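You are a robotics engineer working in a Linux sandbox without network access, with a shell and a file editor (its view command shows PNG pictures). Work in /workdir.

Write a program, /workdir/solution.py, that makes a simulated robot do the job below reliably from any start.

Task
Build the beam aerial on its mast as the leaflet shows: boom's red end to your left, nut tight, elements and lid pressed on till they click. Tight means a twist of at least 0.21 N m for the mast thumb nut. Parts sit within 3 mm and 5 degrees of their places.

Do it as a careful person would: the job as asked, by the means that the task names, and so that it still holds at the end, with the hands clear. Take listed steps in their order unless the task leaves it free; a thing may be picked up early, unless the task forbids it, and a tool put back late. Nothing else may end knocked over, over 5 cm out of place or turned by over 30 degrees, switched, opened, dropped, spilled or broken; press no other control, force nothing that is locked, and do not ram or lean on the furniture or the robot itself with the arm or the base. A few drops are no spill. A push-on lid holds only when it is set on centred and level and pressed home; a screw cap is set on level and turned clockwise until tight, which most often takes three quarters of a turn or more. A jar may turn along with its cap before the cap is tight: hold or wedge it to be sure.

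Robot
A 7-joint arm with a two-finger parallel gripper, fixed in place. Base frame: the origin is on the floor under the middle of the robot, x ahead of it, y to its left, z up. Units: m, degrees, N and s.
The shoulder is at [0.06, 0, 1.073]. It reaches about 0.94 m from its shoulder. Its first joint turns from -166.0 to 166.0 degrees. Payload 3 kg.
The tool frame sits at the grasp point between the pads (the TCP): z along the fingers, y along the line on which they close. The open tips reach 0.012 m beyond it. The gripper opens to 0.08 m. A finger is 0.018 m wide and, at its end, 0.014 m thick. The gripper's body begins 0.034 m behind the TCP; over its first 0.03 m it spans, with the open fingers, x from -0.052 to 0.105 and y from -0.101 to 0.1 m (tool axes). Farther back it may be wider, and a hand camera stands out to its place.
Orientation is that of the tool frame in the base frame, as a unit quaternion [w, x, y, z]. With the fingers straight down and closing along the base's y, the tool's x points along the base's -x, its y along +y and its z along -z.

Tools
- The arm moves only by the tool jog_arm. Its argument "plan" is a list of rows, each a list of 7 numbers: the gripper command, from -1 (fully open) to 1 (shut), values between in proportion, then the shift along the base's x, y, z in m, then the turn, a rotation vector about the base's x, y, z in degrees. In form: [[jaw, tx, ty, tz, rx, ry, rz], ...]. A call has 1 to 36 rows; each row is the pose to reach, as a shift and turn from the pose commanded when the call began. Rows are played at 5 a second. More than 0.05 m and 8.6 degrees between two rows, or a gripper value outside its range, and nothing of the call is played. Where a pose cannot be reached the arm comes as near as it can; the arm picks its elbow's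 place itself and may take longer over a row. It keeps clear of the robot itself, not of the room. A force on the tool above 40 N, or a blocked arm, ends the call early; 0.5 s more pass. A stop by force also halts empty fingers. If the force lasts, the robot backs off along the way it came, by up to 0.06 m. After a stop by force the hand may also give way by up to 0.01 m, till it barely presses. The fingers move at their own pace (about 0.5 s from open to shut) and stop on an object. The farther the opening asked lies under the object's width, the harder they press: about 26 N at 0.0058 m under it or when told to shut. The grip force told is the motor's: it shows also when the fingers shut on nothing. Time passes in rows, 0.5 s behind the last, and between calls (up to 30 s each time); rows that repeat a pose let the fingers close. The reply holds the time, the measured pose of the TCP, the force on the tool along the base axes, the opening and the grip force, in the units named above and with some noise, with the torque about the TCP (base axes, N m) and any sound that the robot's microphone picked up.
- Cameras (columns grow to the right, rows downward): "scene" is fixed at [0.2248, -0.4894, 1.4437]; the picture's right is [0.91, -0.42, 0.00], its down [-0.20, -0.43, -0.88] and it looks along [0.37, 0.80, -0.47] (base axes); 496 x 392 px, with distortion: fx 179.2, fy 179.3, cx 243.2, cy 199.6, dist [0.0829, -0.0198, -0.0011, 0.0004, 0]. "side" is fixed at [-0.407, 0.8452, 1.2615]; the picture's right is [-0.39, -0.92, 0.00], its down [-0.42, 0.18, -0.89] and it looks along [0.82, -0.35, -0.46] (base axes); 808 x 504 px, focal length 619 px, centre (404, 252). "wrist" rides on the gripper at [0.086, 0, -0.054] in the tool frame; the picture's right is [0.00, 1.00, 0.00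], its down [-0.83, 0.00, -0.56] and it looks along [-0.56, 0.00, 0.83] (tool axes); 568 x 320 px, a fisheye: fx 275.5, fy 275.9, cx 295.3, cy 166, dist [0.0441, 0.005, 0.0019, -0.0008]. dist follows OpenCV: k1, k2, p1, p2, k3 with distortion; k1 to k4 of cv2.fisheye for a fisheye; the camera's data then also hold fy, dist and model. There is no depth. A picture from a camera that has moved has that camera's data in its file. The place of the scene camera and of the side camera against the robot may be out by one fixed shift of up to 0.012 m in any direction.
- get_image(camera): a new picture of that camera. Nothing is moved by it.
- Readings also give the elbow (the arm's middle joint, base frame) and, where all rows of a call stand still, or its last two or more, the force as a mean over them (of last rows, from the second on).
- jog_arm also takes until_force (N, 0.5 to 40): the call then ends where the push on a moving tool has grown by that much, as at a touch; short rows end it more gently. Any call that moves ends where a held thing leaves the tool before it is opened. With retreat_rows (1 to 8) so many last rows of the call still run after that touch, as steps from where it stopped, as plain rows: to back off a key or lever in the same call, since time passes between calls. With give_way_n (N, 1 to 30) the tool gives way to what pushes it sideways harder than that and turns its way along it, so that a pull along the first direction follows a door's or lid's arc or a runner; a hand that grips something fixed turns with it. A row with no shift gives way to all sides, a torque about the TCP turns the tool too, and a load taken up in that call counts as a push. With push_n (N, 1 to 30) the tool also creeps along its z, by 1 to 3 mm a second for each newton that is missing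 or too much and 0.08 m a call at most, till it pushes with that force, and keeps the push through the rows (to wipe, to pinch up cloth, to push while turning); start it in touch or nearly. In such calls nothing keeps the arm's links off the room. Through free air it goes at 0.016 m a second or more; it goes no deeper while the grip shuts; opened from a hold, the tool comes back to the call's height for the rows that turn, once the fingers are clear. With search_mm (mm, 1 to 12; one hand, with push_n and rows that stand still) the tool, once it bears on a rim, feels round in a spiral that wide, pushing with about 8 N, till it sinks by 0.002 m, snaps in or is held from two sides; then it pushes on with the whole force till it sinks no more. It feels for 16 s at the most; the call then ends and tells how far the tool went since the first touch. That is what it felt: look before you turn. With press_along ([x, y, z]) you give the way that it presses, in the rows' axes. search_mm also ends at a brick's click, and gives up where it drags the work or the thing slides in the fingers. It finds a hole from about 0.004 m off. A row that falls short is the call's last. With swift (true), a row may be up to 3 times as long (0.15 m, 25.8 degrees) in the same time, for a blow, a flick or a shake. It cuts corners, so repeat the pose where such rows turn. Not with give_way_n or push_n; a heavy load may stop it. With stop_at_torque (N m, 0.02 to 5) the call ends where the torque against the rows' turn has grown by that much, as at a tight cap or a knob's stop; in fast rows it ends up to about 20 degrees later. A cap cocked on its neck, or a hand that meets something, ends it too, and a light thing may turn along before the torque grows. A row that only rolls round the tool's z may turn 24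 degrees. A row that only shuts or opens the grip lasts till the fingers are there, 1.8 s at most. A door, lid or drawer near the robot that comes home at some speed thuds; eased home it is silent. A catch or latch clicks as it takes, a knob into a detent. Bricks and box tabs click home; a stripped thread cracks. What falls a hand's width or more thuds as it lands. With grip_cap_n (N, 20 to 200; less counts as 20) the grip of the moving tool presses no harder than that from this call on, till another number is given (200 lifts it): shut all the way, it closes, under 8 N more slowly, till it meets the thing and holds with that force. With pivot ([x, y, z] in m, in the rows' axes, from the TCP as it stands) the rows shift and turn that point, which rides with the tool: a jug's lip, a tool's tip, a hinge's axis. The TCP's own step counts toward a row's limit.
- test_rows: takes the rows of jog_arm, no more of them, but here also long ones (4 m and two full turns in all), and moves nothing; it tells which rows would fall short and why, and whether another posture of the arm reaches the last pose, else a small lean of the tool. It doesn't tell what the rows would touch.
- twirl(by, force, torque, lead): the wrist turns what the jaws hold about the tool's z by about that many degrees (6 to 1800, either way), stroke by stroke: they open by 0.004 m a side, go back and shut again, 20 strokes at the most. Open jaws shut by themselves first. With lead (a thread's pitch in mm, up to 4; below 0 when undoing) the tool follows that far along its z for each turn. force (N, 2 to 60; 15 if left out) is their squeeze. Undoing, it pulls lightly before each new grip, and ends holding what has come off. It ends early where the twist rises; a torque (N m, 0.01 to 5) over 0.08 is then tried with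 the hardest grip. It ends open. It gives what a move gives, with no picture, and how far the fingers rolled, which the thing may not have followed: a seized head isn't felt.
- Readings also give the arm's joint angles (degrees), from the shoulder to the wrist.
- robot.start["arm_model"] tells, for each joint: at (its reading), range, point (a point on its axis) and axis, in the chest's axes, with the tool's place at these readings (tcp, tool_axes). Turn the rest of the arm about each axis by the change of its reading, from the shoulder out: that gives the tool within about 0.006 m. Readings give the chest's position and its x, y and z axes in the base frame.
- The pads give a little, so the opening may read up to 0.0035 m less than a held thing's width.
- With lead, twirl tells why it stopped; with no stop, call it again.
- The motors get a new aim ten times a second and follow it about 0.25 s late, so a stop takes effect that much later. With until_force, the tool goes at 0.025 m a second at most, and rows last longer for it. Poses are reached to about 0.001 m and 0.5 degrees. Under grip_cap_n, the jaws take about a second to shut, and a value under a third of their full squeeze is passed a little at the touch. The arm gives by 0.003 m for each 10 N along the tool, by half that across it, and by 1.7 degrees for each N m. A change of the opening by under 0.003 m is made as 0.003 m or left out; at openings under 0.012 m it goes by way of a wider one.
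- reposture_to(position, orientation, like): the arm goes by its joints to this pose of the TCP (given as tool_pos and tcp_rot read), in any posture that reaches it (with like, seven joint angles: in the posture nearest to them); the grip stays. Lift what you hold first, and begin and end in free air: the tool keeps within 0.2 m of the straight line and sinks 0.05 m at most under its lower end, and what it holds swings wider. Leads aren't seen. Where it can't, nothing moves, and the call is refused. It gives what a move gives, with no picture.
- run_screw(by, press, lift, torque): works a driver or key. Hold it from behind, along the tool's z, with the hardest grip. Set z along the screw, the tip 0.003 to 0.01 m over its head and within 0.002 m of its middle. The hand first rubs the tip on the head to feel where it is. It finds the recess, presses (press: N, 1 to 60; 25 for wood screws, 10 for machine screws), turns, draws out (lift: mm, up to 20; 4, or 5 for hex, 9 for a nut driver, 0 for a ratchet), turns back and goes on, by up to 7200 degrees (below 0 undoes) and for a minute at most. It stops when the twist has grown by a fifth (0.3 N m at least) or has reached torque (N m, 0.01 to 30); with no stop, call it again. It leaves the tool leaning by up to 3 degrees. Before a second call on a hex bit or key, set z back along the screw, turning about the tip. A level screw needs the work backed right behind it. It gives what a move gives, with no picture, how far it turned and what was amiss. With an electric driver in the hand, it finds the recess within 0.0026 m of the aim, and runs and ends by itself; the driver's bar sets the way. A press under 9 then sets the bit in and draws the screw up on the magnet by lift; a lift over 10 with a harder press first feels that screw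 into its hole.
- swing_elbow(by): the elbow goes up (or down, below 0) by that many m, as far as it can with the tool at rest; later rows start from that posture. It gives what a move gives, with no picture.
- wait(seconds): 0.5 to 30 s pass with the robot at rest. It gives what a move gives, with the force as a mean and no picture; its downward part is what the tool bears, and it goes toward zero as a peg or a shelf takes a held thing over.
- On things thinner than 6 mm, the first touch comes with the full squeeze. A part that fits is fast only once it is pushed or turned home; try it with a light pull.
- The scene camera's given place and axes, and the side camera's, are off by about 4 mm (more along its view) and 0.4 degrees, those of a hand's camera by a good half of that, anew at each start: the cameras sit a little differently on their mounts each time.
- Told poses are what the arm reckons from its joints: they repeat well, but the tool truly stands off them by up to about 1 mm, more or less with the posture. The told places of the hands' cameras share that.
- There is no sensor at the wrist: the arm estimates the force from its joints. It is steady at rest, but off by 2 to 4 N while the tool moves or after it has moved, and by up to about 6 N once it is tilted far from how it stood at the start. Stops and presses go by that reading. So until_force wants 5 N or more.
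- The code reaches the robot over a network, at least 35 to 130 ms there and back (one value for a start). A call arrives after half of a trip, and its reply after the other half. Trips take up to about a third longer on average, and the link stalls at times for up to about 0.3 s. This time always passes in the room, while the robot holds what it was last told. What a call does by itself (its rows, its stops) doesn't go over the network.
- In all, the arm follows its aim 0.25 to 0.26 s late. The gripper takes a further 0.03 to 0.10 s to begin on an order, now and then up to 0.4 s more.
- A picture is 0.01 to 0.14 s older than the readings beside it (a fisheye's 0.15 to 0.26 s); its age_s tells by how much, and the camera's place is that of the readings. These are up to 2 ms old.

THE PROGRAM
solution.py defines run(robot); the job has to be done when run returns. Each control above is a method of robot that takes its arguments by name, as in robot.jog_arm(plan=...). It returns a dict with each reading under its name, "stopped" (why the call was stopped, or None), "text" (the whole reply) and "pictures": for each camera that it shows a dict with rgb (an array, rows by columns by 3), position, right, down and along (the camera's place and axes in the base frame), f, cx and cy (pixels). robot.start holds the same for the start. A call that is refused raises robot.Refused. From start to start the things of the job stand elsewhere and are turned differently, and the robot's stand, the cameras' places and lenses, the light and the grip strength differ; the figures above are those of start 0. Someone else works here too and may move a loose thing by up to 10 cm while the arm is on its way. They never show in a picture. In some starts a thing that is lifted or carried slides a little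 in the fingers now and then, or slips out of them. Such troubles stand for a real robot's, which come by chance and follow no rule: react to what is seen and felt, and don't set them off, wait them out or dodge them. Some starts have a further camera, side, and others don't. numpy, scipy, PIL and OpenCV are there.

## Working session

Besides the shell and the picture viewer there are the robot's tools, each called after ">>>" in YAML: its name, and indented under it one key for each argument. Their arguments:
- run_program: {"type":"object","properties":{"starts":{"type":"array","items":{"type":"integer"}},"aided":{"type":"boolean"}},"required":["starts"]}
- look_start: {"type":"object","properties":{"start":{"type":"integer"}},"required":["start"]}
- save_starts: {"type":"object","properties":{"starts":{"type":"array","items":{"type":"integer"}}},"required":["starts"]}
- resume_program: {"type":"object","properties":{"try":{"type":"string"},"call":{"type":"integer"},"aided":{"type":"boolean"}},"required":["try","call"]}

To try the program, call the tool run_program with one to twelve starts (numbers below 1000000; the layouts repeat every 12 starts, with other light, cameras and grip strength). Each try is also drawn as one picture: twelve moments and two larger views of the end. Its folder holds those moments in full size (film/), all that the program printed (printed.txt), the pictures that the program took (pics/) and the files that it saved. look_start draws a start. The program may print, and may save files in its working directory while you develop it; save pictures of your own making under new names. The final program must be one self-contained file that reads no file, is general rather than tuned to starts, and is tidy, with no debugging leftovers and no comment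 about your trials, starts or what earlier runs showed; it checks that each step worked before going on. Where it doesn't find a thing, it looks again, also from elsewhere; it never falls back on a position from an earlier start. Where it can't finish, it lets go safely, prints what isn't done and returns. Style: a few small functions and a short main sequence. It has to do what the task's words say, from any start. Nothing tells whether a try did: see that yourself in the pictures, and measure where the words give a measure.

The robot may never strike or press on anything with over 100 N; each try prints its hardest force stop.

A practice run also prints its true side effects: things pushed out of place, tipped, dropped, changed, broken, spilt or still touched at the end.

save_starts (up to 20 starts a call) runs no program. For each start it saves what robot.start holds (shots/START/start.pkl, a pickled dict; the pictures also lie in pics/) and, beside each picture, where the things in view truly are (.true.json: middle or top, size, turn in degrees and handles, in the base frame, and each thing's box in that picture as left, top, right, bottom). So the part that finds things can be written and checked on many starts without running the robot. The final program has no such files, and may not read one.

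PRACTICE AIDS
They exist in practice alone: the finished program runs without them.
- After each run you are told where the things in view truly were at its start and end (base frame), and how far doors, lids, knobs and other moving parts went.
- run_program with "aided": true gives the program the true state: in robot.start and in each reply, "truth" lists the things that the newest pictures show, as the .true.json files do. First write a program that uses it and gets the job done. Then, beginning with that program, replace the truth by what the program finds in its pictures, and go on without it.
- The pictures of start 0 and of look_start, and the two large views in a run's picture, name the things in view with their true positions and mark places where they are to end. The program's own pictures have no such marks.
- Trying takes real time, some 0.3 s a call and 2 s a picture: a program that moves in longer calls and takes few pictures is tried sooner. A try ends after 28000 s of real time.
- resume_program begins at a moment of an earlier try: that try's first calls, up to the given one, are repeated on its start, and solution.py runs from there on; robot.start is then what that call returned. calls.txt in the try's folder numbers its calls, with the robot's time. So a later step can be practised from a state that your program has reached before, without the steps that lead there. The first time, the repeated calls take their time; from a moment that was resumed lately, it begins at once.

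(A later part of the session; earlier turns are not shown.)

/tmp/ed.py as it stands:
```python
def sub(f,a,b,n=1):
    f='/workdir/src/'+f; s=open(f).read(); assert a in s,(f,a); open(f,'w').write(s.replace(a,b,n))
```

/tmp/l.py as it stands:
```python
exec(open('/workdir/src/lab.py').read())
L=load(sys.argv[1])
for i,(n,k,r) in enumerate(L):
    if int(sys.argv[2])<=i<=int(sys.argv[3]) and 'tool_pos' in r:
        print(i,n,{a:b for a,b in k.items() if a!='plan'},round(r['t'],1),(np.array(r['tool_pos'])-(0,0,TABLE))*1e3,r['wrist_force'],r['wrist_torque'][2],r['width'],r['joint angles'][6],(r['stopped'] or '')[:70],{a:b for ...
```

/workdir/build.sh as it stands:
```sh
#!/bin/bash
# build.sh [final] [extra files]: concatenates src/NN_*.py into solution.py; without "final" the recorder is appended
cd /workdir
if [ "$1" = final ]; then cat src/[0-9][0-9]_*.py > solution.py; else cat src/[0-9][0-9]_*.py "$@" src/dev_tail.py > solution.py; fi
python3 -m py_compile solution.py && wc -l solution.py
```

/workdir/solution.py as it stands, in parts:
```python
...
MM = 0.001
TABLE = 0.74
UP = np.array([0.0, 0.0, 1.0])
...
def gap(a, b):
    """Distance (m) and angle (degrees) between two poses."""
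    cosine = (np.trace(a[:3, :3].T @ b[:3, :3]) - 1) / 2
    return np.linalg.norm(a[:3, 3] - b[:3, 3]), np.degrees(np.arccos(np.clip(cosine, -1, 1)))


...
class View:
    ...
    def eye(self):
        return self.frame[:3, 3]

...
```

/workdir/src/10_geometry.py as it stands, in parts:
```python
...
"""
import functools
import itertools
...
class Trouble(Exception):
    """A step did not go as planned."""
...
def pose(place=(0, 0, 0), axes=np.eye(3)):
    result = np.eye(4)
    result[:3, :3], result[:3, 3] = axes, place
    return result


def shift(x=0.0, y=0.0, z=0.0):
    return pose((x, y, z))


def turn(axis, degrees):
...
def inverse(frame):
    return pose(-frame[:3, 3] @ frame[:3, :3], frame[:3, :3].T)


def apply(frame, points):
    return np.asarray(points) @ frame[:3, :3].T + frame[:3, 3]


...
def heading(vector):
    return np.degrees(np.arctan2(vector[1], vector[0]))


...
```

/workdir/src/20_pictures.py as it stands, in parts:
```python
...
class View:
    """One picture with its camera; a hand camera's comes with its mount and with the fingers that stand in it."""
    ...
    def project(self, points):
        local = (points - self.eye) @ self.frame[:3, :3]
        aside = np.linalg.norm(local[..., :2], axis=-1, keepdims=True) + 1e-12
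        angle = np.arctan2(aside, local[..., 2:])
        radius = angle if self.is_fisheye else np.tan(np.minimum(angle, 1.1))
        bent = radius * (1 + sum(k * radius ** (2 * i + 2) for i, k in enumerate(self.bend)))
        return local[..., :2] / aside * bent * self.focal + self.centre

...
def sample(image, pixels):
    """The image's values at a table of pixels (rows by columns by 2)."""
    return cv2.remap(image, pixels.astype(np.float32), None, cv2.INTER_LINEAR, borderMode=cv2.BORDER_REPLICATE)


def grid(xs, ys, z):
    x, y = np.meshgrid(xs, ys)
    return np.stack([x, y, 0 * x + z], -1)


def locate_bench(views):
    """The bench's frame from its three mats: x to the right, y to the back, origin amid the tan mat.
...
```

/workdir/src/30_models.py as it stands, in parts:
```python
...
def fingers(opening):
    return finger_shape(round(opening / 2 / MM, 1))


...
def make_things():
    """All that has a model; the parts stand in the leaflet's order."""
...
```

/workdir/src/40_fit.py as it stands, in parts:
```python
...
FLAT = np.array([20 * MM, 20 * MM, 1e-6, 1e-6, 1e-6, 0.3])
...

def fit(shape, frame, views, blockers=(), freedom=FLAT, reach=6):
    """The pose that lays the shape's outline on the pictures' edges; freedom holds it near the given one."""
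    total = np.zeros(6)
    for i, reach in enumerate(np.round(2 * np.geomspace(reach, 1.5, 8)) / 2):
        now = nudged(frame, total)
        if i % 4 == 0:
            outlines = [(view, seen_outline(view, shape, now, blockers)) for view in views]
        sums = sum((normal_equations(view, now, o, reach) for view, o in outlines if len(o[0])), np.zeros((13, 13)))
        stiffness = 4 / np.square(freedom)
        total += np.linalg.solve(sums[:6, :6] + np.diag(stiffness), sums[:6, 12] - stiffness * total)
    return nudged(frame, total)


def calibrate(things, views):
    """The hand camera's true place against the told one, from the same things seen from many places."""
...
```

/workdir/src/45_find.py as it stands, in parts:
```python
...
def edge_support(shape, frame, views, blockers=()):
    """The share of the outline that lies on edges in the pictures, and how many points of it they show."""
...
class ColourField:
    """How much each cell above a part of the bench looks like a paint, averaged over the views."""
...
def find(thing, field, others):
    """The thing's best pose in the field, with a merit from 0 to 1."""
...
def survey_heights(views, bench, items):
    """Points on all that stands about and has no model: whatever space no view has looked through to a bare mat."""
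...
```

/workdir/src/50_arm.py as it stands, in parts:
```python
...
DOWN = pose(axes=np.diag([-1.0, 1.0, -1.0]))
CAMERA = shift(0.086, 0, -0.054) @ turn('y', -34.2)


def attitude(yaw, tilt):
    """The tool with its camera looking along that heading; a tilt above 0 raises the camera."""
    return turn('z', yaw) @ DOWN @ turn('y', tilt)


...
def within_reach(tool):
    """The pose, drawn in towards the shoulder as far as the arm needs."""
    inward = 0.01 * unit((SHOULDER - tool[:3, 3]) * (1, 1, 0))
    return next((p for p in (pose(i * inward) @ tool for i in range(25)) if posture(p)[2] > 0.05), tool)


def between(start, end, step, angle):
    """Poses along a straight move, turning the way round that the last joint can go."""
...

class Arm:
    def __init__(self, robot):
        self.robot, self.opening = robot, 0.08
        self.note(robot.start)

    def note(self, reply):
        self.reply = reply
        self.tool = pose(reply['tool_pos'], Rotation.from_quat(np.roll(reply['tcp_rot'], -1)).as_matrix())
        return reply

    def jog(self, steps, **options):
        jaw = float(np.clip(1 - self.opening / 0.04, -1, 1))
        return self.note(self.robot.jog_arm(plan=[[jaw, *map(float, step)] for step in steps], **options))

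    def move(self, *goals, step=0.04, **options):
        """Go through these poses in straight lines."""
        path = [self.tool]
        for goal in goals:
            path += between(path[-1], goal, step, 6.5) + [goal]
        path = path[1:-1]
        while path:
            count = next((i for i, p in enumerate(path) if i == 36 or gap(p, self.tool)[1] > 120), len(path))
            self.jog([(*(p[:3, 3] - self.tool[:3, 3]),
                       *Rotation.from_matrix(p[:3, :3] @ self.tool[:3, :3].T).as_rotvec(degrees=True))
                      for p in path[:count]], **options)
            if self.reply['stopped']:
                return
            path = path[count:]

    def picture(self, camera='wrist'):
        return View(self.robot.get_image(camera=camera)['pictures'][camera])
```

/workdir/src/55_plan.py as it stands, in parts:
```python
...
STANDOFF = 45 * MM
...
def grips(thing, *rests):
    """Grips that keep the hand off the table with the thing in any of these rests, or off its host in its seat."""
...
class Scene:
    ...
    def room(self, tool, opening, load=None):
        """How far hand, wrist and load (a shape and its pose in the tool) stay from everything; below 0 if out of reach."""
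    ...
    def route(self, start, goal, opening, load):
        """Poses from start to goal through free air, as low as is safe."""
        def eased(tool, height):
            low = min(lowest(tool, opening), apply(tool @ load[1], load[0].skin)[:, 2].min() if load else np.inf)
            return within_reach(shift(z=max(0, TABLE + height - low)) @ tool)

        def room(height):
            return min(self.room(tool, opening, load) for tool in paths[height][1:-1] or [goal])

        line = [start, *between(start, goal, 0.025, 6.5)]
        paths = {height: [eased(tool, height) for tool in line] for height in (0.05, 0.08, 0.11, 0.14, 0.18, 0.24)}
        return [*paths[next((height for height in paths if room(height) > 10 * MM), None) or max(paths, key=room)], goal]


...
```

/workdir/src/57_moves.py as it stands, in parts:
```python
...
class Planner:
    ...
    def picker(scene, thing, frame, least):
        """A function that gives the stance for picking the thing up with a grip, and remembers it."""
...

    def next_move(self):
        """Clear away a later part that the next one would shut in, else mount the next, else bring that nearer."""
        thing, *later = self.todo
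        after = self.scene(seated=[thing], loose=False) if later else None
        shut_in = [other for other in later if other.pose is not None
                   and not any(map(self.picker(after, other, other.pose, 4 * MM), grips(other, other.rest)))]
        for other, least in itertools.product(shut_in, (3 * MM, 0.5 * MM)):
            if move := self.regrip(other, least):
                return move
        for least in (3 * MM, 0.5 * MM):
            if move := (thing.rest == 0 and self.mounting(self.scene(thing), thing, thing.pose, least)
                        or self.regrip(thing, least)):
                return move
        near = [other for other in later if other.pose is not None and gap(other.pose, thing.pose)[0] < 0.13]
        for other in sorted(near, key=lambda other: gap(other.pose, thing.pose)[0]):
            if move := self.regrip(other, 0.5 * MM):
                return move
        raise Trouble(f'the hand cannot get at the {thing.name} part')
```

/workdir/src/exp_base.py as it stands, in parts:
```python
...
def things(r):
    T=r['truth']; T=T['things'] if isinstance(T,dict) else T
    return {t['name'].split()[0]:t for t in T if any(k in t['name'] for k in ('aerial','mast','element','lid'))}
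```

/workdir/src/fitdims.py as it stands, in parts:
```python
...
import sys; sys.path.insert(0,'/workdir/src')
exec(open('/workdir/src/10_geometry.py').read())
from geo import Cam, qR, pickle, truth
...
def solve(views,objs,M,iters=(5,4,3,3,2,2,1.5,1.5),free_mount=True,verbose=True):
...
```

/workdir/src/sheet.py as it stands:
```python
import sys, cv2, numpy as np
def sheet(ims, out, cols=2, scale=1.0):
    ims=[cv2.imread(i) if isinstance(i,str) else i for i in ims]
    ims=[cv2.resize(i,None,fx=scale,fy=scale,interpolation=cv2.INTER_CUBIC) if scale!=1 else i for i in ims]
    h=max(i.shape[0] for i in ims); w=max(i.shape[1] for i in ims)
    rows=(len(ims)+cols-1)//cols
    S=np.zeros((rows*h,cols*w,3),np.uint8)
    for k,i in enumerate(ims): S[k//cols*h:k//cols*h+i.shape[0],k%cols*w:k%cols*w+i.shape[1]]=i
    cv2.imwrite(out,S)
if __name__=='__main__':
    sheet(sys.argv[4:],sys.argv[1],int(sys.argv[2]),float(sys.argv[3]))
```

```bash
cd /workdir && export OMP_NUM_THREADS=1 OPENBLAS_NUM_THREADS=1 && python3 - <<'E'
exec(open('/tmp/ed.py').read())
s=open('/workdir/src/50_arm.py').read()
s=s[:s.index('class Arm:')]+'''class Arm:
    """The robot's controls, with the tool's last pose and the opening that the jaws are told."""

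    def __init__(self, robot):
        self.robot, self.opening, self.clicks = robot, 0.08, 0
        self.note(robot.start)

    def note(self, reply):
        self.reply, self.stopped = reply, reply.get('stopped')
        self.tool = pose(reply['tool_pos'], Rotation.from_quat(np.roll(reply['tcp_rot'], -1)).as_matrix())
        self.clicks += 'click' in reply.get('text', '')

    def jog(self, *steps, **options):
        jaw = float(np.clip(1 - self.opening / 0.04, -1, 1))
        self.note(self.robot.jog_arm(plan=[[jaw, *map(float, step)] for step in steps], **options))
        if 'left the tool' in (self.stopped or ''):
            raise Trouble('the part slipped out of the fingers')

    def move(self, *goals, step=0.04, **options):
        """Go through these poses in straight lines; tells whether nothing stopped the arm."""
        path = [self.tool]
        for goal in goals:
            path += between(path[-1], goal, step, 7)
        while len(path) > 1:
            count = next((i for i, p in enumerate(path) if i > 36 or gap(p, self.tool)[1] > 150), len(path))
            self.jog(*((*(p[:3, 3] - self.tool[:3, 3]),
                        *Rotation.from_matrix(p[:3, :3] @ self.tool[:3, :3].T).as_rotvec(degrees=True))
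                       for p in path[1:count]), **options)
            if self.stopped:
                return False
            path = path[count - 1:]
        return True

    def set_jaws(self, opening):
        self.opening = opening
        self.jog(STILL, STILL)

    def settle(self):
        self.note(self.robot.wait(seconds=0.5))
'''
s=s.replace("CAMERA = shift(0.086, 0, -0.054) @ turn('y', -34.2)\n","CAMERA = shift(0.086, 0, -0.054) @ turn('y', -34.2)\nSTILL = (0,) * 6\n")
open('/workdir/src/50_arm.py','w').write(s)
sub('55_plan.py','''        return [*paths[next((height for height in paths if room(height) > 10 * MM), None) or max(paths, key=room)], goal]''',
'''        path = paths[next((height for height in paths if room(height) > 10 * MM), None) or max(paths, key=room)]
        return [path[0], *path, path[-1], goal]''')
sub('55_plan.py','between(start, goal, 0.025, 6.5)','between(start, goal, 0.03, 6.9)')
sub('57_moves.py','''        shut_in = [other for other in later if other.pose is not None
                   and not any(map(self.picker(after, other, other.pose, 4 * MM), grips(other, other.rest)))]
''','''        shut_in = [other for other in later if other.pose is not None and not self.is_handy(after, other)]
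''')
sub('57_moves.py','''    def next_move(self):''','''    def is_handy(self, scene, thing):
        """Whether the thing can be picked up with ease."""
        pick = self.picker(scene, thing, thing.pose, 4 * MM)
        return any(pick(grip) and pick(grip).cost < 0.8 for grip in grips(thing, thing.rest)
                   if grip.area > 70 and (thing.pose @ grip.tool)[2, 2] < -0.85)

    def next_move(self):''')
sub('40_fit.py','''def fit(shape, frame, views, blockers=(), freedom=FLAT, reach=6):
    """The pose that lays the shape's outline on the pictures' edges; freedom holds it near the given one."""
    total = np.zeros(6)
''','''def fit(shape, frame, views, blockers=(), freedom=FLAT, axes=np.eye(3), reach=6):
    """The pose that lays the shape's outline on the pictures' edges; freedom (in those axes) holds it near the given one."""
    total, both = np.zeros(6), np.kron(np.eye(2), axes)
    stiffness = both @ np.diag(4 / np.square(freedom)) @ both.T
''')
sub('40_fit.py','''        stiffness = 4 / np.square(freedom)
        total += np.linalg.solve(sums[:6, :6] + np.diag(stiffness), sums[:6, 12] - stiffness * total)''','''        total += np.linalg.solve(sums[:6, :6] + stiffness, sums[:6, 12] - stiffness @ total)''')
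E
cat > src/60_look.py <<'E'


# ---------------------------------------------------------------- looking at the bench

# Where the hand camera aims on the bench (x, y), from how far, and the tool's yaw and tilt.
SURVEY = ((0, -0.13, 0.38, 0, 20), (-0.19, -0.1, 0.29, 25, 10), (-0.15, 0.05, 0.31, 0, 0), (0.15, 0.05, 0.31, 0, 0),
          (0.21, -0.1, 0.29, -25, 10), (0, -0.1, 0.27, -75, 10), (0, -0.03, 0.22, 0, 5), (0, -0.1, 0.27, 75, 10))
GAUDY = 'black', 'red', 'orange', 'yellow', 'green', 'blue', 'purple'
IN_HAND = np.array([4 * MM, 0.5 * MM, 4 * MM, 0.01, 0.2, 0.01])


class Workplace:
    """The arm, and all that is known about the bench. While a thing is held, load is its pose in the tool."""

    def __init__(self, robot):
        self.arm, self.things = Arm(robot), make_things()
        self.bench, self.clutter = None, np.empty((0, 3))
        self.mount, self.cast = np.eye(4), np.zeros(3)
        self.held = self.load = None

    @property
    def planner(self):
        return Planner(self.things, self.bench, self.clutter)

    def items(self):
        """Shapes and poses of all that is found."""
        if self.held:
            self.held.pose = self.arm.tool @ self.load
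        return [(thing.shape, thing.pose) for thing in self.things.values() if thing.pose is not None]

    def travel(self, goal):
        opening, load = (self.arm.reply['width'], (self.held.shape, self.load)) if self.held else (self.arm.opening, None)
        if not self.arm.move(*self.planner.scene(self.held).route(self.arm.tool, goal, opening, load), step=0.04):
            raise Trouble(f'the arm was stopped on its way: {self.arm.stopped}')

    def picture(self):
        self.arm.settle()
        picture = self.arm.robot.get_image(camera='wrist')['pictures']['wrist']
        return View(picture, self.mount, self.cast, [(fingers(self.arm.reply['width']), self.arm.tool)])

    def find_bench(self):
        """From the start's pictures and, as long as the mats are not clear in them, from further ones."""
        views = [View(picture) for picture in self.arm.robot.start['pictures'].values()]
        for yaw in (0, 50, -50, None):
            self.bench, clearness = locate_bench(views)
            if clearness > 0.3:
                return
            if yaw is not None:
                self.travel(turn('z', yaw) @ shift(0.42, 0, TABLE + 0.4) @ attitude(0, 10))
                views.append(self.picture())
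        raise Trouble('the bench was not found')

    def overview(self, aside):
        """Pictures of the whole bench from several sides; aside shifts all the viewpoints."""
        self.arm.opening, views = 0.08, []
        scene = self.planner.scene()
        for x, y, distance, yaw, tilt in SURVEY:
            axes = (attitude(heading(self.bench[:3, 1]) + yaw, tilt) @ CAMERA)[:3, :3]
            tool = pose(apply(self.bench, (x, y, 0) + aside), axes) @ shift(z=-distance) @ inverse(CAMERA)
            raised = [within_reach(shift(z=0.02 * i) @ tool) for i in range(8)]
            self.travel(next((tool for tool in raised if scene.room(tool, 0.08) > 15 * MM), raised[-1]))
            views.append(self.picture())
        mat = apply(self.bench, grid(np.linspace(-0.2, 0.2, 20), np.linspace(-0.25, 0, 20), 0))
        tones = np.vstack([sample(v.tones, v.project(mat))[sample(v.open, v.project(mat)) > 0.9] for v in views])
        cast = np.median(tones, 0) - PAINTS['tan mat'][:3]
        self.cast = self.cast + cast
        for view in views:
            view.tones -= np.float32(cast)
        return views

    def search(self, views, things):
        """Find these things anew; those that do not show lose their pose."""
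        field = ColourField(views, self.bench @ shift(0, -0.05), 0.45, 0.29)
        for thing in things:
            thing.pose = None
        for thing in things:
            merit, frame = find(thing, field, self.items())
            thing.pose = frame if merit > 0.3 else None
            trace('find', thing.name, merit, frame)
        return [thing for thing in things if thing.pose is not None]

    def survey(self):
        """Find all that is not yet in the aerial, and what else stands about. The first time, also gauge the camera."""
        if self.bench is None:
            self.find_bench()
        mast, views = self.things['mast'], []
        for aside in np.array([(0, 0, 0), (0.07, -0.07, 0), (-0.07, 0.04, 0)]):
            views += self.overview(aside)
            is_first = mast.pose is None
            if is_first:
                found = self.search(views, [self.things[name] for name in GAUDY])
                for _ in range(3):
                    self.mount = calibrate(found, views)
            sought = [t for t in self.things.values() if is_first or t.is_loose or t.name == 'leaflet']
            found = self.search(views, sought)
            if is_first:
                self.mount = calibrate([thing for thing in found if thing.name != 'leaflet'], views)
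            if all(thing in found for thing in sought if thing.name != 'leaflet'):
                break
        if mast.pose is None:
            raise Trouble('the mast was not found')
        if mast.pose[:3, 0] @ self.bench[:3, 0] < 0:
            mast.pose = mast.pose @ turn('z', 180)
        self.clutter = survey_heights(views, self.bench, self.items())

    def refit(self, thing, view, freedom=FLAT, axes=np.eye(3)):
        """Correct the thing's pose from the view, if that shows it clearly; what is mounted on it follows."""
        items = self.items()
        frame = fit(thing.shape, thing.pose, [view], items, freedom, axes, reach=8)
        share, count = edge_support(thing.shape, frame, [view], items)
        trace('refit', thing.name, share, count, inverse(thing.pose) @ frame)
        if share < (0.3 if gap(frame, thing.pose)[0] < 2 * MM else 0.45):
            return False
        thing.pose = frame
        for other in self.things.values():
            if other.host and not other.is_loose and other.host is thing:
                other.pose = thing.pose @ other.offset
        return True

    def refit_load(self, view):
        """Correct the pose of the held thing in the fingers."""
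        if self.refit(self.held, view, IN_HAND, self.arm.tool[:3, :3]):
            self.load = inverse(self.arm.tool) @ self.held.pose
E
cat > src/70_job.py <<'E'


# ---------------------------------------------------------------- taking, setting down, mounting

TOUCH = 7


def take(place, move):
    """Go to the thing, look at it once more, grip it and lift it."""
    arm, thing, grip = place.arm, move.thing, move.grip
    planned = thing.pose
    arm.opening = move.pick.opening
    place.travel(pose(move.pick.empty[-1]) @ planned @ grip.tool)
    if not place.refit(thing, place.picture()) or gap(planned, thing.pose)[0] > 6 * MM:
        raise Trouble(f'the {thing.name} part is not where it was')
    tool = thing.pose @ grip.tool
    arm.move(tool @ shift(z=-25 * MM), tool @ shift(z=-25 * MM), step=0.015)
    if not arm.move(tool, step=0.005, until_force=TOUCH + 2) and gap(arm.tool, tool)[0] > 2 * MM:
        raise Trouble(f'the hand met something on its way to the {thing.name} part')
    arm.set_jaws(0.0)
    trace('grip', thing.name, arm.reply['width'] - grip.width, inverse(tool) @ arm.tool)
    if not -3.5 * MM < arm.reply['width'] - grip.width < 1.5 * MM:
        raise Trouble(f'the fingers missed the {thing.name} part')
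    x, _, z = apply(inverse(arm.tool), tool[:3, 3])
    place.held, place.load = thing, shift(x, 0, z) @ inverse(grip.tool)
    place.refit_load(place.picture())
    arm.move(*(pose(way) @ arm.tool for way in move.pick.loaded), step=0.012)


def let_go(place, opening, way):
    place.items()
    place.held = None
    place.arm.set_jaws(opening)
    place.arm.move(pose(way) @ place.arm.tool, step=0.015)


def set_down(place, move):
    arm = place.arm
    place.travel(shift(z=STANDOFF) @ move.goal @ inverse(place.load))
    place.refit_load(place.picture())
    tool = move.goal @ inverse(place.load)
    arm.move(shift(z=8 * MM) @ tool, shift(z=8 * MM) @ tool, step=0.012)
    arm.move(shift(z=-1 * MM) @ tool, step=0.002, until_force=TOUCH)
    trace('down', move.thing.name, arm.stopped is not None, pose(arm.tool[:3, 3] - tool[:3, 3]))
    let_go(place, move.place.opening, move.place.empty[-1])
    move.thing.pose = move.goal
    if not place.refit(move.thing, place.picture()):
        raise Trouble(f'the {move.thing.name} part did not stay as it was set down')


def line_up(place, move, height):
    """Bring the held part that high over its seat, by what the camera shows of both; gives the seat."""
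    arm, thing = place.arm, move.thing
    about = inverse(thing.seat) @ move.goal
    place.travel(shift(z=STANDOFF) @ move.goal @ inverse(place.load))
    for above in (height, height):
        view = place.picture()
        place.refit_load(view)
        place.refit(thing.host, view, FLAT * (0.1, 0.1, 1, 1, 1, 0.1))
        tool = shift(z=above) @ thing.seat @ about @ inverse(place.load)
        arm.move(tool, tool, step=0.01)
    return thing.seat @ about


def height_over(place, seat):
    return (place.arm.tool @ place.load)[2, 3] - seat[2, 3]


def lower(place, depth, force):
    place.arm.move(shift(z=-depth) @ place.arm.tool, step=0.002, until_force=force)


def mount_boom(place, move):
    seat = line_up(place, move, 30 * MM)
    lower(place, 33 * MM, TOUCH)
    trace('boom', height_over(place, seat), place.arm.reply['wrist_force'])
    if height_over(place, seat) > 3 * MM:
        raise Trouble('the boom did not go down over the stud')
    return seat


def mount_nut(place, move):
    arm = place.arm
    seat = line_up(place, move, 15 * MM)
    lower(place, 13 * MM, TOUCH)
    trace('nut', height_over(place, seat), arm.reply['wrist_force'])
    tool = seat @ inverse(place.load)
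    place.held = None
    for _ in range(5):
        arm.note(arm.robot.twirl(by=1080, force=20, torque=0.3, lead=1.0))
        arm.opening = arm.reply['width']
        trace('twirl', arm.reply['fingers rolled'], arm.stopped, pose(arm.tool[:3, 3] - tool[:3, 3]))
        if 'torque' in (arm.stopped or ''):
            return seat
        arm.move(pose(tool[:3, 3] + 4.5 * MM * UP, arm.tool[:3, :3]), step=0.003, until_force=TOUCH)
    raise Trouble('the nut did not come tight')


def press_on(place, move):
    arm = place.arm
    seat = line_up(place, move, move.thing.sink + 9 * MM if move.thing.name == 'lid' else 14 * MM)
    clicks = arm.clicks
    lower(place, 18 * MM, TOUCH)
    trace('touch', move.thing.name, height_over(place, seat), arm.reply['wrist_force'], arm.clicks)
    if height_over(place, seat) > 4 * MM:
        arm.jog(*[STILL] * 5, push_n=25, search_mm=3, press_along=[0, 0, -1])
        trace('search', height_over(place, seat), arm.reply['text'])
    if arm.clicks == clicks:
        lower(place, 14 * MM, 28)
        trace('press', height_over(place, seat), arm.reply['wrist_force'], arm.reply['text'] if move.thing.name == 'white' else arm.clicks)
    arm.jog((0, 0, max(0, arm.reply['wrist_force'][2]) * 0.3 * MM, 0, 0, 0))
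    return seat


def carry_out(place, move):
    take(place, move)
    if not move.mounts:
        return set_down(place, move)
    seat = {'boom': mount_boom, 'nut': mount_nut}.get(move.thing.name, press_on)(place, move)
    let_go(place, max(move.place.opening, place.arm.opening), move.place.empty[-1])
    move.thing.pose, move.thing.is_loose = seat, False


def run(robot):
    place = Workplace(robot)
    place.survey()
    while place.planner.todo:
        checkpoint(place)
        move = place.planner.next_move()
        trace('move', move)
        carry_out(place, move)
E
cat > src/dev_tail.py <<'E'


# ---- development only: record all calls
import pickle as _pickle, traceback as _tb, os as _os, time as _time
np.set_printoptions(suppress=True, precision=1, linewidth=200)
class _Rec:
    def __init__(s, robot):
        s._r = robot; s.start = robot.start; s.Refused = robot.Refused; s._f = open('log.pkl', 'wb'); s._n = 0; s.t = 0
        _pickle.dump(('start', {}, robot.start), s._f)
    def __getattr__(s, name):
        def call(**k):
            r = getattr(s._r, name)(**k); s._n += 1; s.t = r.get('t', s.t)
            _pickle.dump((name, k, r), s._f); s._f.flush(); return r
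        return call
def _show(a):
    if isinstance(a, np.ndarray) and a.shape == (4, 4):
        return f'{a[:3, 3] * 1e3}{Rotation.from_matrix(a[:3, :3]).as_rotvec(degrees=True)}'
    if isinstance(a, Move):
        lean = lambda T: round(np.degrees(np.arcsin((T @ a.grip.tool)[2, 0])))
        return f"{a.thing.name} {'MOUNT' if a.mounts else 'rest'} {a.thing.rest} lean {lean(a.thing.pose)} {lean(a.goal)} w{a.grip.width * 1e3:.0f} a{a.grip.area} open {a.pick.opening * 1e3:.0f} {a.place.opening * 1e3:.0f} cost {a.pick.cost:.1f} {a.place.cost:.1f}"
    if isinstance(a, float): return f'{a * 1e3:.1f}mm' if abs(a) < .06 else f'{a:.2f}'
    return str(a)
def trace(*a):
    with open('trace.txt', 'a') as f: print(_rec._n, round(_rec.t), *map(_show, a), file=f)
def checkpoint(p):
    _pickle.dump((_rec._n, p.bench, p.clutter, p.mount, p.cast, {n: (t.pose, t.is_loose) for n, t in p.things.items()}), open(f'state{_rec._n}.pkl', 'wb'))
_run = run
def run(robot):
    global _rec
    _rec = _Rec(robot)
    try: _run(_rec)
    except Exception: print(_tb.format_exc()[-700:])
E
cat >> src/lab.py <<'E'
def trace(*a): pass
def checkpoint(p): pass
E
./build.sh; bash /tmp/par.sh /tmp/p.py | cut -c1-60; python3 - <<'E'
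exec(open('/workdir/src/lab.py').read())
print([round(locate_bench([View(p) for p in load(f'009_start{i}')[0][2]['pictures'].values()])[1],2) for i in range(12)])
E
```

```text
1255 solution.py
0 27 16 room 10 green0>0(25,25) blue0>0(25,25,c0.9) lid0>0(4
1 28 18 room 9 nut0>0(0,0) lid0>0(25,25,c0.9) BOOM(0,0) NUT(
2 31 20 room 10 green1>1(0,0) BOOM(0,0) NUT(0,0) WHITE(-10,-
3 36 22 room 10 nut0>0(-5,-5) lid0>0(-10,-10,c0.5) BOOM(0,0)
4 26 19 room 13 white1>1(0,0) lid0>0(25,25,c1.5) BOOM(0,0) n
5 27 19 room 6 white1>1(20,20,c1.0) orange1>0(-30,60) lid0>0
6 36 22 room 10 nut0>0(0,0) BOOM(0,0) NUT(0,0) WHITE(0,0) BL
7 21 19 room 10 nut0>0(-25,-25,c1.3) blue0>0(-10,-10,c0.7) B
8 34 22 room 11 BOOM(0,0) nut0>0(15,15) NUT(0,0) white1>1(0,
9 32 20 room 9 black0>0(-10,-10) blue0>0(0,0) lid0>0(40,40,c
10 28 20 room 8 white1>1(0,0) yellow1>1(10,10) lid0>0(25,25)
11 25 17 room 11 BOOM(0,0) NUT(0,0) lid0>0(20,20,c1.5) WHITE
[np.float32(0.67), np.float32(0.32), np.float32(0.41), np.float32(0.63), np.float32(0.46), np.float32(0.41), np.float32(0.56), np.float32(0.37), np.float32(0.61), np.float32(0.41), np.float32(0.52), np.float32(0.66)]
```

```bash
cd /workdir && sed -i 's/clearness > 0.3/clearness > 0.25/' src/60_look.py && ./build.sh
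```

```text
1255 solution.py
```

>>> run_program:
  starts: [11,4]
  aided: true

```text
start 11: the program ran to its end; ended at 0 s after 0 calls; force stops 0; side effects: none; picture: runs/010_start11/film.png
truly, at the start (base frame, m): aerial boom middle [0.3, 0.393, 0.747], turned -45.0 degrees; mast thumb nut middle [0.691, 0.368, 0.747], turned 30.0 degrees; white reflector element middle [0.459, 0.372, 0.753], turned -49.0 degrees; black dipole element middle [0.363, 0.53, 0.757], turned -55.0 degrees; red director element middle [0.547, 0.278, 0.753], turned -67.0 degrees; orange director element middle [0.222, 0.62, 0.75], turned 100.0 degrees; yellow director element middle [0.417, 0.393, 0.753], turned -44.0 degrees; green director element middle [0.293, 0.552, 0.75], turned 140.0 degrees; blue director element middle [0.512, 0.335, 0.75], turned -56.0 degrees; purple director element middle [0.446, 0.515, 0.753], turned -40.0 degrees; dipole lid middle [0.356, 0.62, 0.746], turned -158.0 degrees; swab tube middle [0.615, 0.12, 0.783], turned -35.0 degrees; flux jar middle [0.675, 0.18, 0.764], turned -35.0 degrees
truly, at the end (base frame, m): aerial boom middle [0.3, 0.393, 0.747], turned -45.0 degrees; mast thumb nut middle [0.691, 0.368, 0.747], turned 30.0 degrees; white reflector element middle [0.459, 0.372, 0.753], turned -49.0 degrees; black dipole element middle [0.363, 0.53, 0.757], turned -55.0 degrees; red director element middle [0.547, 0.278, 0.753], turned -67.0 degrees; orange director element middle [0.222, 0.62, 0.75], turned 100.0 degrees; yellow director element middle [0.417, 0.393, 0.753], turned -44.0 degrees; green director element middle [0.293, 0.552, 0.75], turned 140.0 degrees; blue director element middle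 [0.512, 0.335, 0.75], turned -56.0 degrees; purple director element middle [0.446, 0.515, 0.753], turned -40.0 degrees; dipole lid middle [0.356, 0.62, 0.746], turned -158.0 degrees; swab tube middle [0.615, 0.12, 0.783], turned -35.0 degrees; flux jar middle [0.675, 0.18, 0.764], turned -35.0 degrees
^^^^^^^^^^^^^^^^^^^^^^^^^^^^^^
  File "solution.py", line 1030, in <genexpr>
    self.travel(next((tool for tool in raised if scene.room(tool, 0.08) > 15 * MM), raised[-1]))
                                                 ~~~~~~~~~~^^^^^^^^^^^^
  File "solution.py", line 800, in room
    np.sqrt(((self.points - wrist) ** 2).sum(1).min()) - 0.09)
            ~~~~~~~~~~~~~~~~~~~~~~~~~~~~~~~~~~~~~~~^^
    return umr_minimum(a, axis, None, out, keepdims, initial, where)
ValueError: zero-size array to reduction operation minimum which has no identity

start 4: the program ran to its end; ended at 0 s after 0 calls; force stops 0; side effects: none; picture: runs/010_start4/film.png
truly, at the start (base frame, m): aerial boom middle [0.197, 0.5, 0.747], turned -44.0 degrees; mast thumb nut middle [0.568, 0.599, 0.747], turned 85.0 degrees; white reflector element middle [0.504, 0.482, 0.75], turned 24.0 degrees; black dipole element middle [0.309, 0.611, 0.757], turned 129.0 degrees; red director element middle [0.522, 0.323, 0.75], turned 78.0 degrees; orange director element middle [0.146, 0.675, 0.75], turned 119.0 degrees; yellow director element middle [0.388, 0.514, 0.753], turned -38.0 degrees; green director element middle [0.234, 0.635, 0.753], turned -57.0 degrees; blue director element middle [0.397, 0.43, 0.753], turned -43.0 degrees; purple director element middle [0.302, 0.512, 0.753], turned -28.0 degrees; dipole lid middle [0.414, 0.777, 0.746], turned -106.0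 degrees; blue test lead middle [0.048, 0.741, 0.743]; black test lead middle [-0.026, 0.815, 0.743]; blue test plug middle [0.152, 0.808, 0.746], turned -45.0 degrees; blue test plug middle [0.115, 0.845, 0.746], turned -45.0 degrees
truly, at the end (base frame, m): aerial boom middle [0.197, 0.5, 0.747], turned -44.0 degrees; mast thumb nut middle [0.568, 0.599, 0.747], turned 85.0 degrees; white reflector element middle [0.504, 0.482, 0.75], turned 24.0 degrees; black dipole element middle [0.309, 0.611, 0.757], turned 129.0 degrees; red director element middle [0.522, 0.323, 0.75], turned 78.0 degrees; orange director element middle [0.146, 0.675, 0.75], turned 119.0 degrees; yellow director element middle [0.388, 0.514, 0.753], turned -38.0 degrees; green director element middle [0.234, 0.635, 0.753], turned -57.0 degrees; blue director element middle [0.397, 0.43, 0.753], turned -43.0 degrees; purple director element middle [0.302, 0.512, 0.753], turned -28.0 degrees; dipole lid middle [0.414, 0.777, 0.746], turned -106.0 degrees; blue test lead middle [0.048, 0.741, 0.743]; black test lead middle [-0.026, 0.815, 0.743]; blue test plug middle [0.152, 0.808, 0.746], turned -45.0 degrees; blue test plug middle [0.115, 0.845, 0.746], turned -45.0 degrees
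^^^^^^^^^^^^^^^^^^^^^^^^^^^^^^
  File "solution.py", line 1030, in <genexpr>
    self.travel(next((tool for tool in raised if scene.room(tool, 0.08) > 15 * MM), raised[-1]))
                                                 ~~~~~~~~~~^^^^^^^^^^^^
  File "solution.py", line 800, in room
    np.sqrt(((self.points - wrist) ** 2).sum(1).min()) - 0.09)
            ~~~~~~~~~~~~~~~~~~~~~~~~~~~~~~~~~~~~~~~^^
    return umr_minimum(a, axis, None, out, keepdims, initial, where)
ValueError: zero-size array to reduction operation minimum which has no identity
```

```bash
cd /workdir && sed -i 's/\.sum(1)\.min()) - 0.09)/.sum(1).min(initial=1)) - 0.09)/' src/55_plan.py && ./build.sh
```

```text
1255 solution.py
```

>>> run_program:
  starts: [11]
  aided: true

```text
start 11: the program ran to its end; ended at 81 s after 35 calls; force stops 0; side effects: none; picture: runs/011_start11/film.png
truly, at the start (base frame, m): aerial boom middle [0.3, 0.393, 0.747], turned -45.0 degrees; mast thumb nut middle [0.691, 0.368, 0.747], turned 30.0 degrees; white reflector element middle [0.459, 0.372, 0.753], turned -49.0 degrees; black dipole element middle [0.363, 0.53, 0.757], turned -55.0 degrees; red director element middle [0.547, 0.278, 0.753], turned -67.0 degrees; orange director element middle [0.222, 0.62, 0.75], turned 100.0 degrees; yellow director element middle [0.417, 0.393, 0.753], turned -44.0 degrees; green director element middle [0.293, 0.552, 0.75], turned 140.0 degrees; blue director element middle [0.512, 0.335, 0.75], turned -56.0 degrees; purple director element middle [0.446, 0.515, 0.753], turned -40.0 degrees; dipole lid middle [0.356, 0.62, 0.746], turned -158.0 degrees; swab tube middle [0.615, 0.12, 0.783], turned -35.0 degrees; flux jar middle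 [0.675, 0.18, 0.764], turned -35.0 degrees
truly, at the end (base frame, m): aerial boom middle [0.299, 0.385, 0.747], turned -48.0 degrees; mast thumb nut middle [0.691, 0.368, 0.747], turned 30.0 degrees; white reflector element middle [0.459, 0.372, 0.753], turned -49.0 degrees; black dipole element middle [0.363, 0.53, 0.757], turned -55.0 degrees; red director element middle [0.547, 0.278, 0.753], turned -67.0 degrees; orange director element middle [0.222, 0.62, 0.75], turned 100.0 degrees; yellow director element middle [0.417, 0.393, 0.753], turned -44.0 degrees; green director element middle [0.293, 0.552, 0.75], turned 140.0 degrees; blue director element middle [0.512, 0.335, 0.75], turned -56.0 degrees; purple director element middle [0.446, 0.515, 0.753], turned -40.0 degrees; dipole lid middle [0.356, 0.62, 0.746], turned -158.0 degrees; blue test lead middle [0.119, 0.67, 0.743]; swab tube middle [0.615, 0.12, 0.783], turned -35.0 degrees; blue test plug middle [0.222, 0.737, 0.746], turned -45.0 degrees; beam aerial leaflet middle [0.6, 0.676, 0.873], turned -28.0 degrees; flux jar middle [0.675, 0.18, 0.764], turned -35.0 degrees
=0.04):
           ~~~~~~~~~~~~~^^^^^^^^^^^^^^^^^^^^^^^^^^^^^^^^^^^^^^^^^^^^^^^^^^^^^^^^^^^^^^^^^^^^^^^^^^^^^^^^^^^^^
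  File "solution.py", line 711, in move
    self.jog(*((*(p[:3, 3] - self.tool[:3, 3]),
    ~~~~~~~~^^^^^^^^^^^^^^^^^^^^^^^^^^^^^^^^^^^
                *Rotation.from_matrix(p[:3, :3] @ self.tool[:3, :3].T).as_rotvec(degrees=True))
                ^^^^^^^^^^^^^^^^^^^^^^^^^^^^^^^^^^^^^^^^^^^^^^^^^^^^^^^^^^^^^^^^^^^^^^^^^^^^^^^
               for p in path[1:count]), **options)
               ^^^^^^^^^^^^^^^^^^^^^^^^^^^^^^^^^^^
  File "solution.py", line 702, in jog
    raise Trouble('the part slipped out of the fingers')
<run_path>.Trouble: the part slipped out of the fingers
```

```bash
cd /workdir && cut -c1-150 runs/011_start11/trace.txt; python3 /tmp/l.py 011_start11 25 40 | cut -c1-260
```

```text
24 35 find black 0.47 [362.9 527.7 740. ][ -0.    0.  125.2]
24 35 find red 0.61 [545.8 275.  740. ][ -0.    0.  113.3]
24 35 find orange 0.57 [224.4 606.7 749.8][-76.3  64.5  76.3]
24 35 find yellow 0.49 [416.6 391.1 740. ][ -0.   0. 135.]
24 35 find green 0.51 [302.6 541.7 749.8][-103.7   38.4  103.7]
24 35 find blue 0.57 [504.3 342.7 749.8][ 44.1  82.  -44.1]
24 35 find purple 0.56 [446.6 512.8 740. ][  0.   0. -39.]
24 35 find mast 0.53 [497.8 540.6 740. ][-0.  0. 33.]
24 35 find leaflet 0.58 [546.9 598.2 740.9][  0.    0.  -28.2]
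24 35 find boom 0.61 [301.4 390.5 740. ][  0.    0.  -45.3]
24 35 find nut 0.56 [689.6 366.8 740. ][ -0.   0. -50.]
24 35 find white 0.62 [457.9 371.  740. ][ -0.   -0.  130.5]
24 35 find black 0.55 [362.  529.4 740. ][ -0.   -0.  125.2]
24 35 find red 0.67 [545.8 277.4 740. ][ -0.   -0.  112.9]
24 35 find orange 0.56 [222.7 608.6 749.8][-76.2  64.5  76.2]
24 35 find yellow 0.63 [416.4 392.5 740. ][ -0.   -0.  135.2]
24 35 find green 0.61 [301.3 543.3 749.8][-103.7   38.3  103.7]
24 35 find blue 0.64 [504.3 344.4 749.8][ 43.4  82.2 -43.4]
24 35 find purple 0.64 [445.9 514.7 740. ][ -0.   -0.  -38.9]
24 35 find lid 0.59 [355.  620.2 740. ][ 0.  -0.  22.2]
24 35 move boom MOUNT 0 lean 0 0 w15 a216 open 29 29 cost 0.1 0.0
28 74 refit boom 0.60 238.00 [0.1 0.4 0. ][ 0.   0.  -0.1]
31 78 grip boom -0.1mm [-0.7  0.4  0. ][ 0.  -0.   0.2]
33 79 refit boom 0.70 119.60 [-0.7 -0.3  0.7][0.1 0.6 0.1]
25 jog_arm {} 70.9 [336.7 376.5  72.7] [-1.0, -0.1, 0.1] -0.07 0.0294 77.4  {"joints allow a turn about the tool's z of": [80.0, -330.0]}
26 jog_arm {} 72.5 [322.6 369.5  59. ] [0.0, -0.3, 0.3] -0.25 0.0294 97.8  {"joints allow a turn about the tool's z of": [60.0, -350.0]}
27 wait {'seconds': 0.5} 73.5 [322.5 369.6  59.2] [0.2, -0.5, 0.2] -0.25 0.0294 97.8  {}
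29 jog_arm {} 74.8 [322.  369.2  38.5] [0.1, -0.1, -0.6] -0.18 0.0294 96.8  {"joints allow a turn about the tool's z of": [70.0, -360.0]}
30 jog_arm {'until_force': 9} 76.4 [323.7 369.1  14. ] [0.0, 0.5, 0.5] 0.02 0.0294 96.6  {"joints allow a turn about the tool's z of": [70.0, -360.0]}
31 jog_arm {} 77.6 [323.6 369.1  14. ] [-0.4, 0.1, 0.3] 0.0 0.0149 96.6  {"joints allow a turn about the tool's z of": [70.0, -360.0]}
32 wait {'seconds': 0.5} 78.6 [323.7 369.1  14. ] [-0.8, 0.1, 0.6] 0.01 0.0149 96.6  {}
34 jog_arm {} 80.1 [323.5 368.6  58.8] [-1.8, 1.1, -2.2] -0.14 0.0149 97.5  {"joints allow a turn about the tool's z of": [60.0, -350.0]}
35 jog_arm {} 81.3 [323.4 368.9 174. ] [0.1, 0.5, -1.7] -0.38 0.0 100.0 stopped in row 4: the held thing left the tool; the commanded pose is  {"joints allow a turn about the tool's z of": [10.0, -300.0], 'stopped in row 4': 'the held thing left the tool; the 
```

```bash
cd /workdir && grep -l "left the tool" runs/*/printed.txt; grep -n -B3 "left the tool" runs/00*/printed.txt | cut -c1-200; ls runs/011_start11/film; python3 - <<'E'
exec(open('/workdir/src/lab.py').read())
L=load('011_start11'); print(L[35][2]['text'][:1500]); print(np.array(L[35][1]['plan'])[:7])
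E
```

```text
runs/005_start6/printed.txt
runs/005_start6/printed.txt-1-at 10.4 [ -68.9 -250.5   14.3] [0.3, -0.7, -0.5] [-0.08, -0.06, 0.1] 0.0301 0.0 None {}
runs/005_start6/printed.txt-2-shut 11.6 [ -69.  -250.9   13.9] [1.2, 0.7, 0.2] [-0.37, -0.17, 0.07] 0.0147 37.8 None {'mean force': [1.19, -0.91, 0.46]}
runs/005_start6/printed.txt:3:go 12.8 [  0.1   0.  -29.2] stopped in row 4: the held thing left the tool; the commanded pose is now the measured one [61.9, 2.0, -24.8, 157.1, 2.2, 21.1, -102.2]
runs/005_start6/printed.txt:4:lifted 12.8 [ -68.9 -250.8  110.8] [0.4, -0.5, -0.7] [0.0, -0.02, 0.1] 0.0 28.5 stopped in row 4: the held thing left the tool; the commanded pose is now the measured one
00_0s.png
01_5s.png
02_12s.png
03_12s.png
04_17s.png
05_24s.png
06_30s.png
07_35s.png
08_71s.png
09_71s.png
10_76s.png
11_81s.png
t: 81.3
tool_pos: [0.3234, 0.3689, 0.914]
tcp_rot: [0.0, 0.387, 0.922, 0.001]
wrist_force: [0.1, 0.5, -1.7]
wrist_torque: [-0.03, 0.02, -0.38]
width: 0.0
finger_force: 22.6
joint angles: [58.9, -0.7, -4.4, 146.0, 0.0, 34.5, 100.0]
elbow: [0.1061, 0.064, 1.3901]
joints allow a turn about the tool's z of: [10.0, -300.0]
chest position: [0.0001, 0.0001, 1.0729]
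chest axes: [[1.0, 0.0, 0.0], [0.0, 1.0, -0.0001], [0.0, 0.0001, 1.0]]
stopped in row 4: the held thing left the tool; the commanded pose is now the measured one
[[ 1.     0.     0.     0.034  0.     0.     0.   ]
 [ 1.     0.     0.     0.068  0.     0.     0.   ]
 [ 1.     0.     0.     0.102  0.     0.     0.   ]
 [ 1.     0.     0.     0.137  0.     0.     0.   ]
 [ 1.     0.     0.     0.137  0.     0.     0.   ]
 [ 1.     0.017  0.016  0.136 -0.039 -0.032  6.517]
 [ 1.     0.033  0.032  0.136 -0.075 -0.069 13.033]]
```

```bash
cd /workdir && python3 - <<'E'
exec(open('/tmp/ed.py').read())
s=open('/workdir/src/70_job.py').read()
s=s[:s.index('def run(robot)')]+'''def get_clear(place):
    """After a trouble: lay what is still held back where it came from, and take the hand away."""
    arm = place.arm
    if place.held and arm.reply['width'] > 5 * MM:
        with contextlib.suppress(Trouble):
            arm.move(shift(z=STANDOFF) @ arm.tool, step=0.005, until_force=15)
            put(place, place.origin)
    let_go(place, max(arm.opening, arm.reply['width'] + 4 * MM), -STANDOFF * arm.tool[:3, 2])


def run(robot):
    place, troubles = Workplace(robot), 0
    restore(place) or place.survey()
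    while place.planner.todo and troubles < 3:
        try:
            checkpoint(place)
            move = place.planner.next_move()
            trace('move', move)
            carry_out(place, move)
        except (Trouble, robot.Refused) as trouble:
            print(trouble)
            trace('TROUBLE', trouble)
            troubles += 1
            get_clear(place)
            place.survey()
'''
s=s.replace('''def set_down(place, move):
    arm = place.arm
    place.travel(shift(z=STANDOFF) @ move.goal @ inverse(place.load))
    place.refit_load(place.picture())
    tool = move.goal @ inverse(place.load)
    arm.move(shift(z=8 * MM) @ tool, shift(z=8 * MM) @ tool, step=0.012)
    arm.move(shift(z=-1 * MM) @ tool, step=0.002, until_force=TOUCH)
    trace('down', move.thing.name, arm.stopped is not None, pose(arm.tool[:3, 3] - tool[:3, 3]))
''','''def put(place, goal):
    """Stand the held thing on the table."""
    arm = place.arm
    place.travel(shift(z=STANDOFF) @ goal @ inverse(place.load))
    place.refit_load(place.picture())
    tool = goal @ inverse(place.load)
    arm.move(shift(z=25 * MM) @ tool, shift(z=25 * MM) @ tool, step=0.012)
    arm.move(shift(z=-1 * MM) @ tool, step=0.004, until_force=TOUCH)
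    trace('down', place.held.name, arm.stopped is not None, pose(arm.tool[:3, 3] - tool[:3, 3]))


def set_down(place, move):
    put(place, move.goal)
''')
s=s.replace("place.held, place.load = thing, shift(x, 0, z) @ inverse(grip.tool)","place.held, place.load, place.origin = thing, shift(x, 0, z) @ inverse(grip.tool), thing.pose")
open('/workdir/src/70_job.py','w').write(s)
sub('60_look.py','self.held = self.load = None','self.held = self.load = self.origin = None')
sub('10_geometry.py','import functools','import contextlib\nimport functools')
sub('dev_tail.py','_run = run','''def restore(p):
    if '_STATE' not in globals(): return False
    import base64
    _, p.bench, p.clutter, p.mount, p.cast, T = _pickle.loads(base64.b64decode(_STATE))
    for n, (a, b) in T.items(): p.things[n].pose, p.things[n].is_loose = a, b
    p.arm.opening = p.arm.reply['width']
    return True
_run = run''')
E
cat > resume.sh <<'E'
#!/bin/bash
# resume.sh RUN CALL [extra files]: builds solution.py with the state that RUN had at that call
cd /workdir; r=$1; c=$2; shift; shift
echo "_STATE = '$(base64 -w0 runs/$r/state$c.pkl)'" > /tmp/state.py; ./build.sh /tmp/state.py "$@"
E
chmod +x resume.sh; ./build.sh
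```

```text
1285 solution.py
```

>>> run_program:
  starts: [11]
  aided: true

```text
start 11: the program ran to its end; ended at 351 s after 174 calls; force stops 0; side effects: none; picture: runs/012_start11/film.png
truly, at the start (base frame, m): aerial boom middle [0.3, 0.393, 0.747], turned -45.0 degrees; mast thumb nut middle [0.691, 0.368, 0.747], turned 30.0 degrees; white reflector element middle [0.459, 0.372, 0.753], turned -49.0 degrees; black dipole element middle [0.363, 0.53, 0.757], turned -55.0 degrees; red director element middle [0.547, 0.278, 0.753], turned -67.0 degrees; orange director element middle [0.222, 0.62, 0.75], turned 100.0 degrees; yellow director element middle [0.417, 0.393, 0.753], turned -44.0 degrees; green director element middle [0.293, 0.552, 0.75], turned 140.0 degrees; blue director element middle [0.512, 0.335, 0.75], turned -56.0 degrees; purple director element middle [0.446, 0.515, 0.753], turned -40.0 degrees; dipole lid middle [0.356, 0.62, 0.746], turned -158.0 degrees; swab tube middle [0.615, 0.12, 0.783], turned -35.0 degrees; flux jar middle [0.675, 0.18, 0.764], turned -35.0 degrees
truly, at the end (base frame, m): aerial boom middle [0.298, 0.394, 0.747], turned -45.0 degrees; mast thumb nut middle [0.691, 0.368, 0.747], turned 30.0 degrees; white reflector element middle [0.459, 0.372, 0.753], turned -49.0 degrees; black dipole element middle [0.363, 0.53, 0.757], turned -55.0 degrees; red director element middle [0.547, 0.278, 0.753], turned -67.0 degrees; orange director element middle [0.222, 0.62, 0.75], turned 100.0 degrees; yellow director element middle [0.417, 0.393, 0.753], turned -44.0 degrees; green director element middle [0.293, 0.552, 0.75], turned 140.0 degrees; blue director element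 middle [0.512, 0.335, 0.75], turned -56.0 degrees; purple director element middle [0.446, 0.515, 0.753], turned -40.0 degrees; dipole lid middle [0.356, 0.62, 0.746], turned -158.0 degrees; beam aerial leaflet middle [0.625, 0.719, 0.873], turned -20.0 degrees; alcohol bottle middle [0.735, 0.24, 0.789], turned -35.0 degrees; flux jar middle [0.675, 0.18, 0.764], turned -35.0 degrees; swab tube middle [0.615, 0.12, 0.783], turned -35.0 degrees; blue test plug middle [0.222, 0.737, 0.746], turned -45.0 degrees
the boom did not go down over the stud
the boom did not go down over the stud
the boom did not go down over the stud
```

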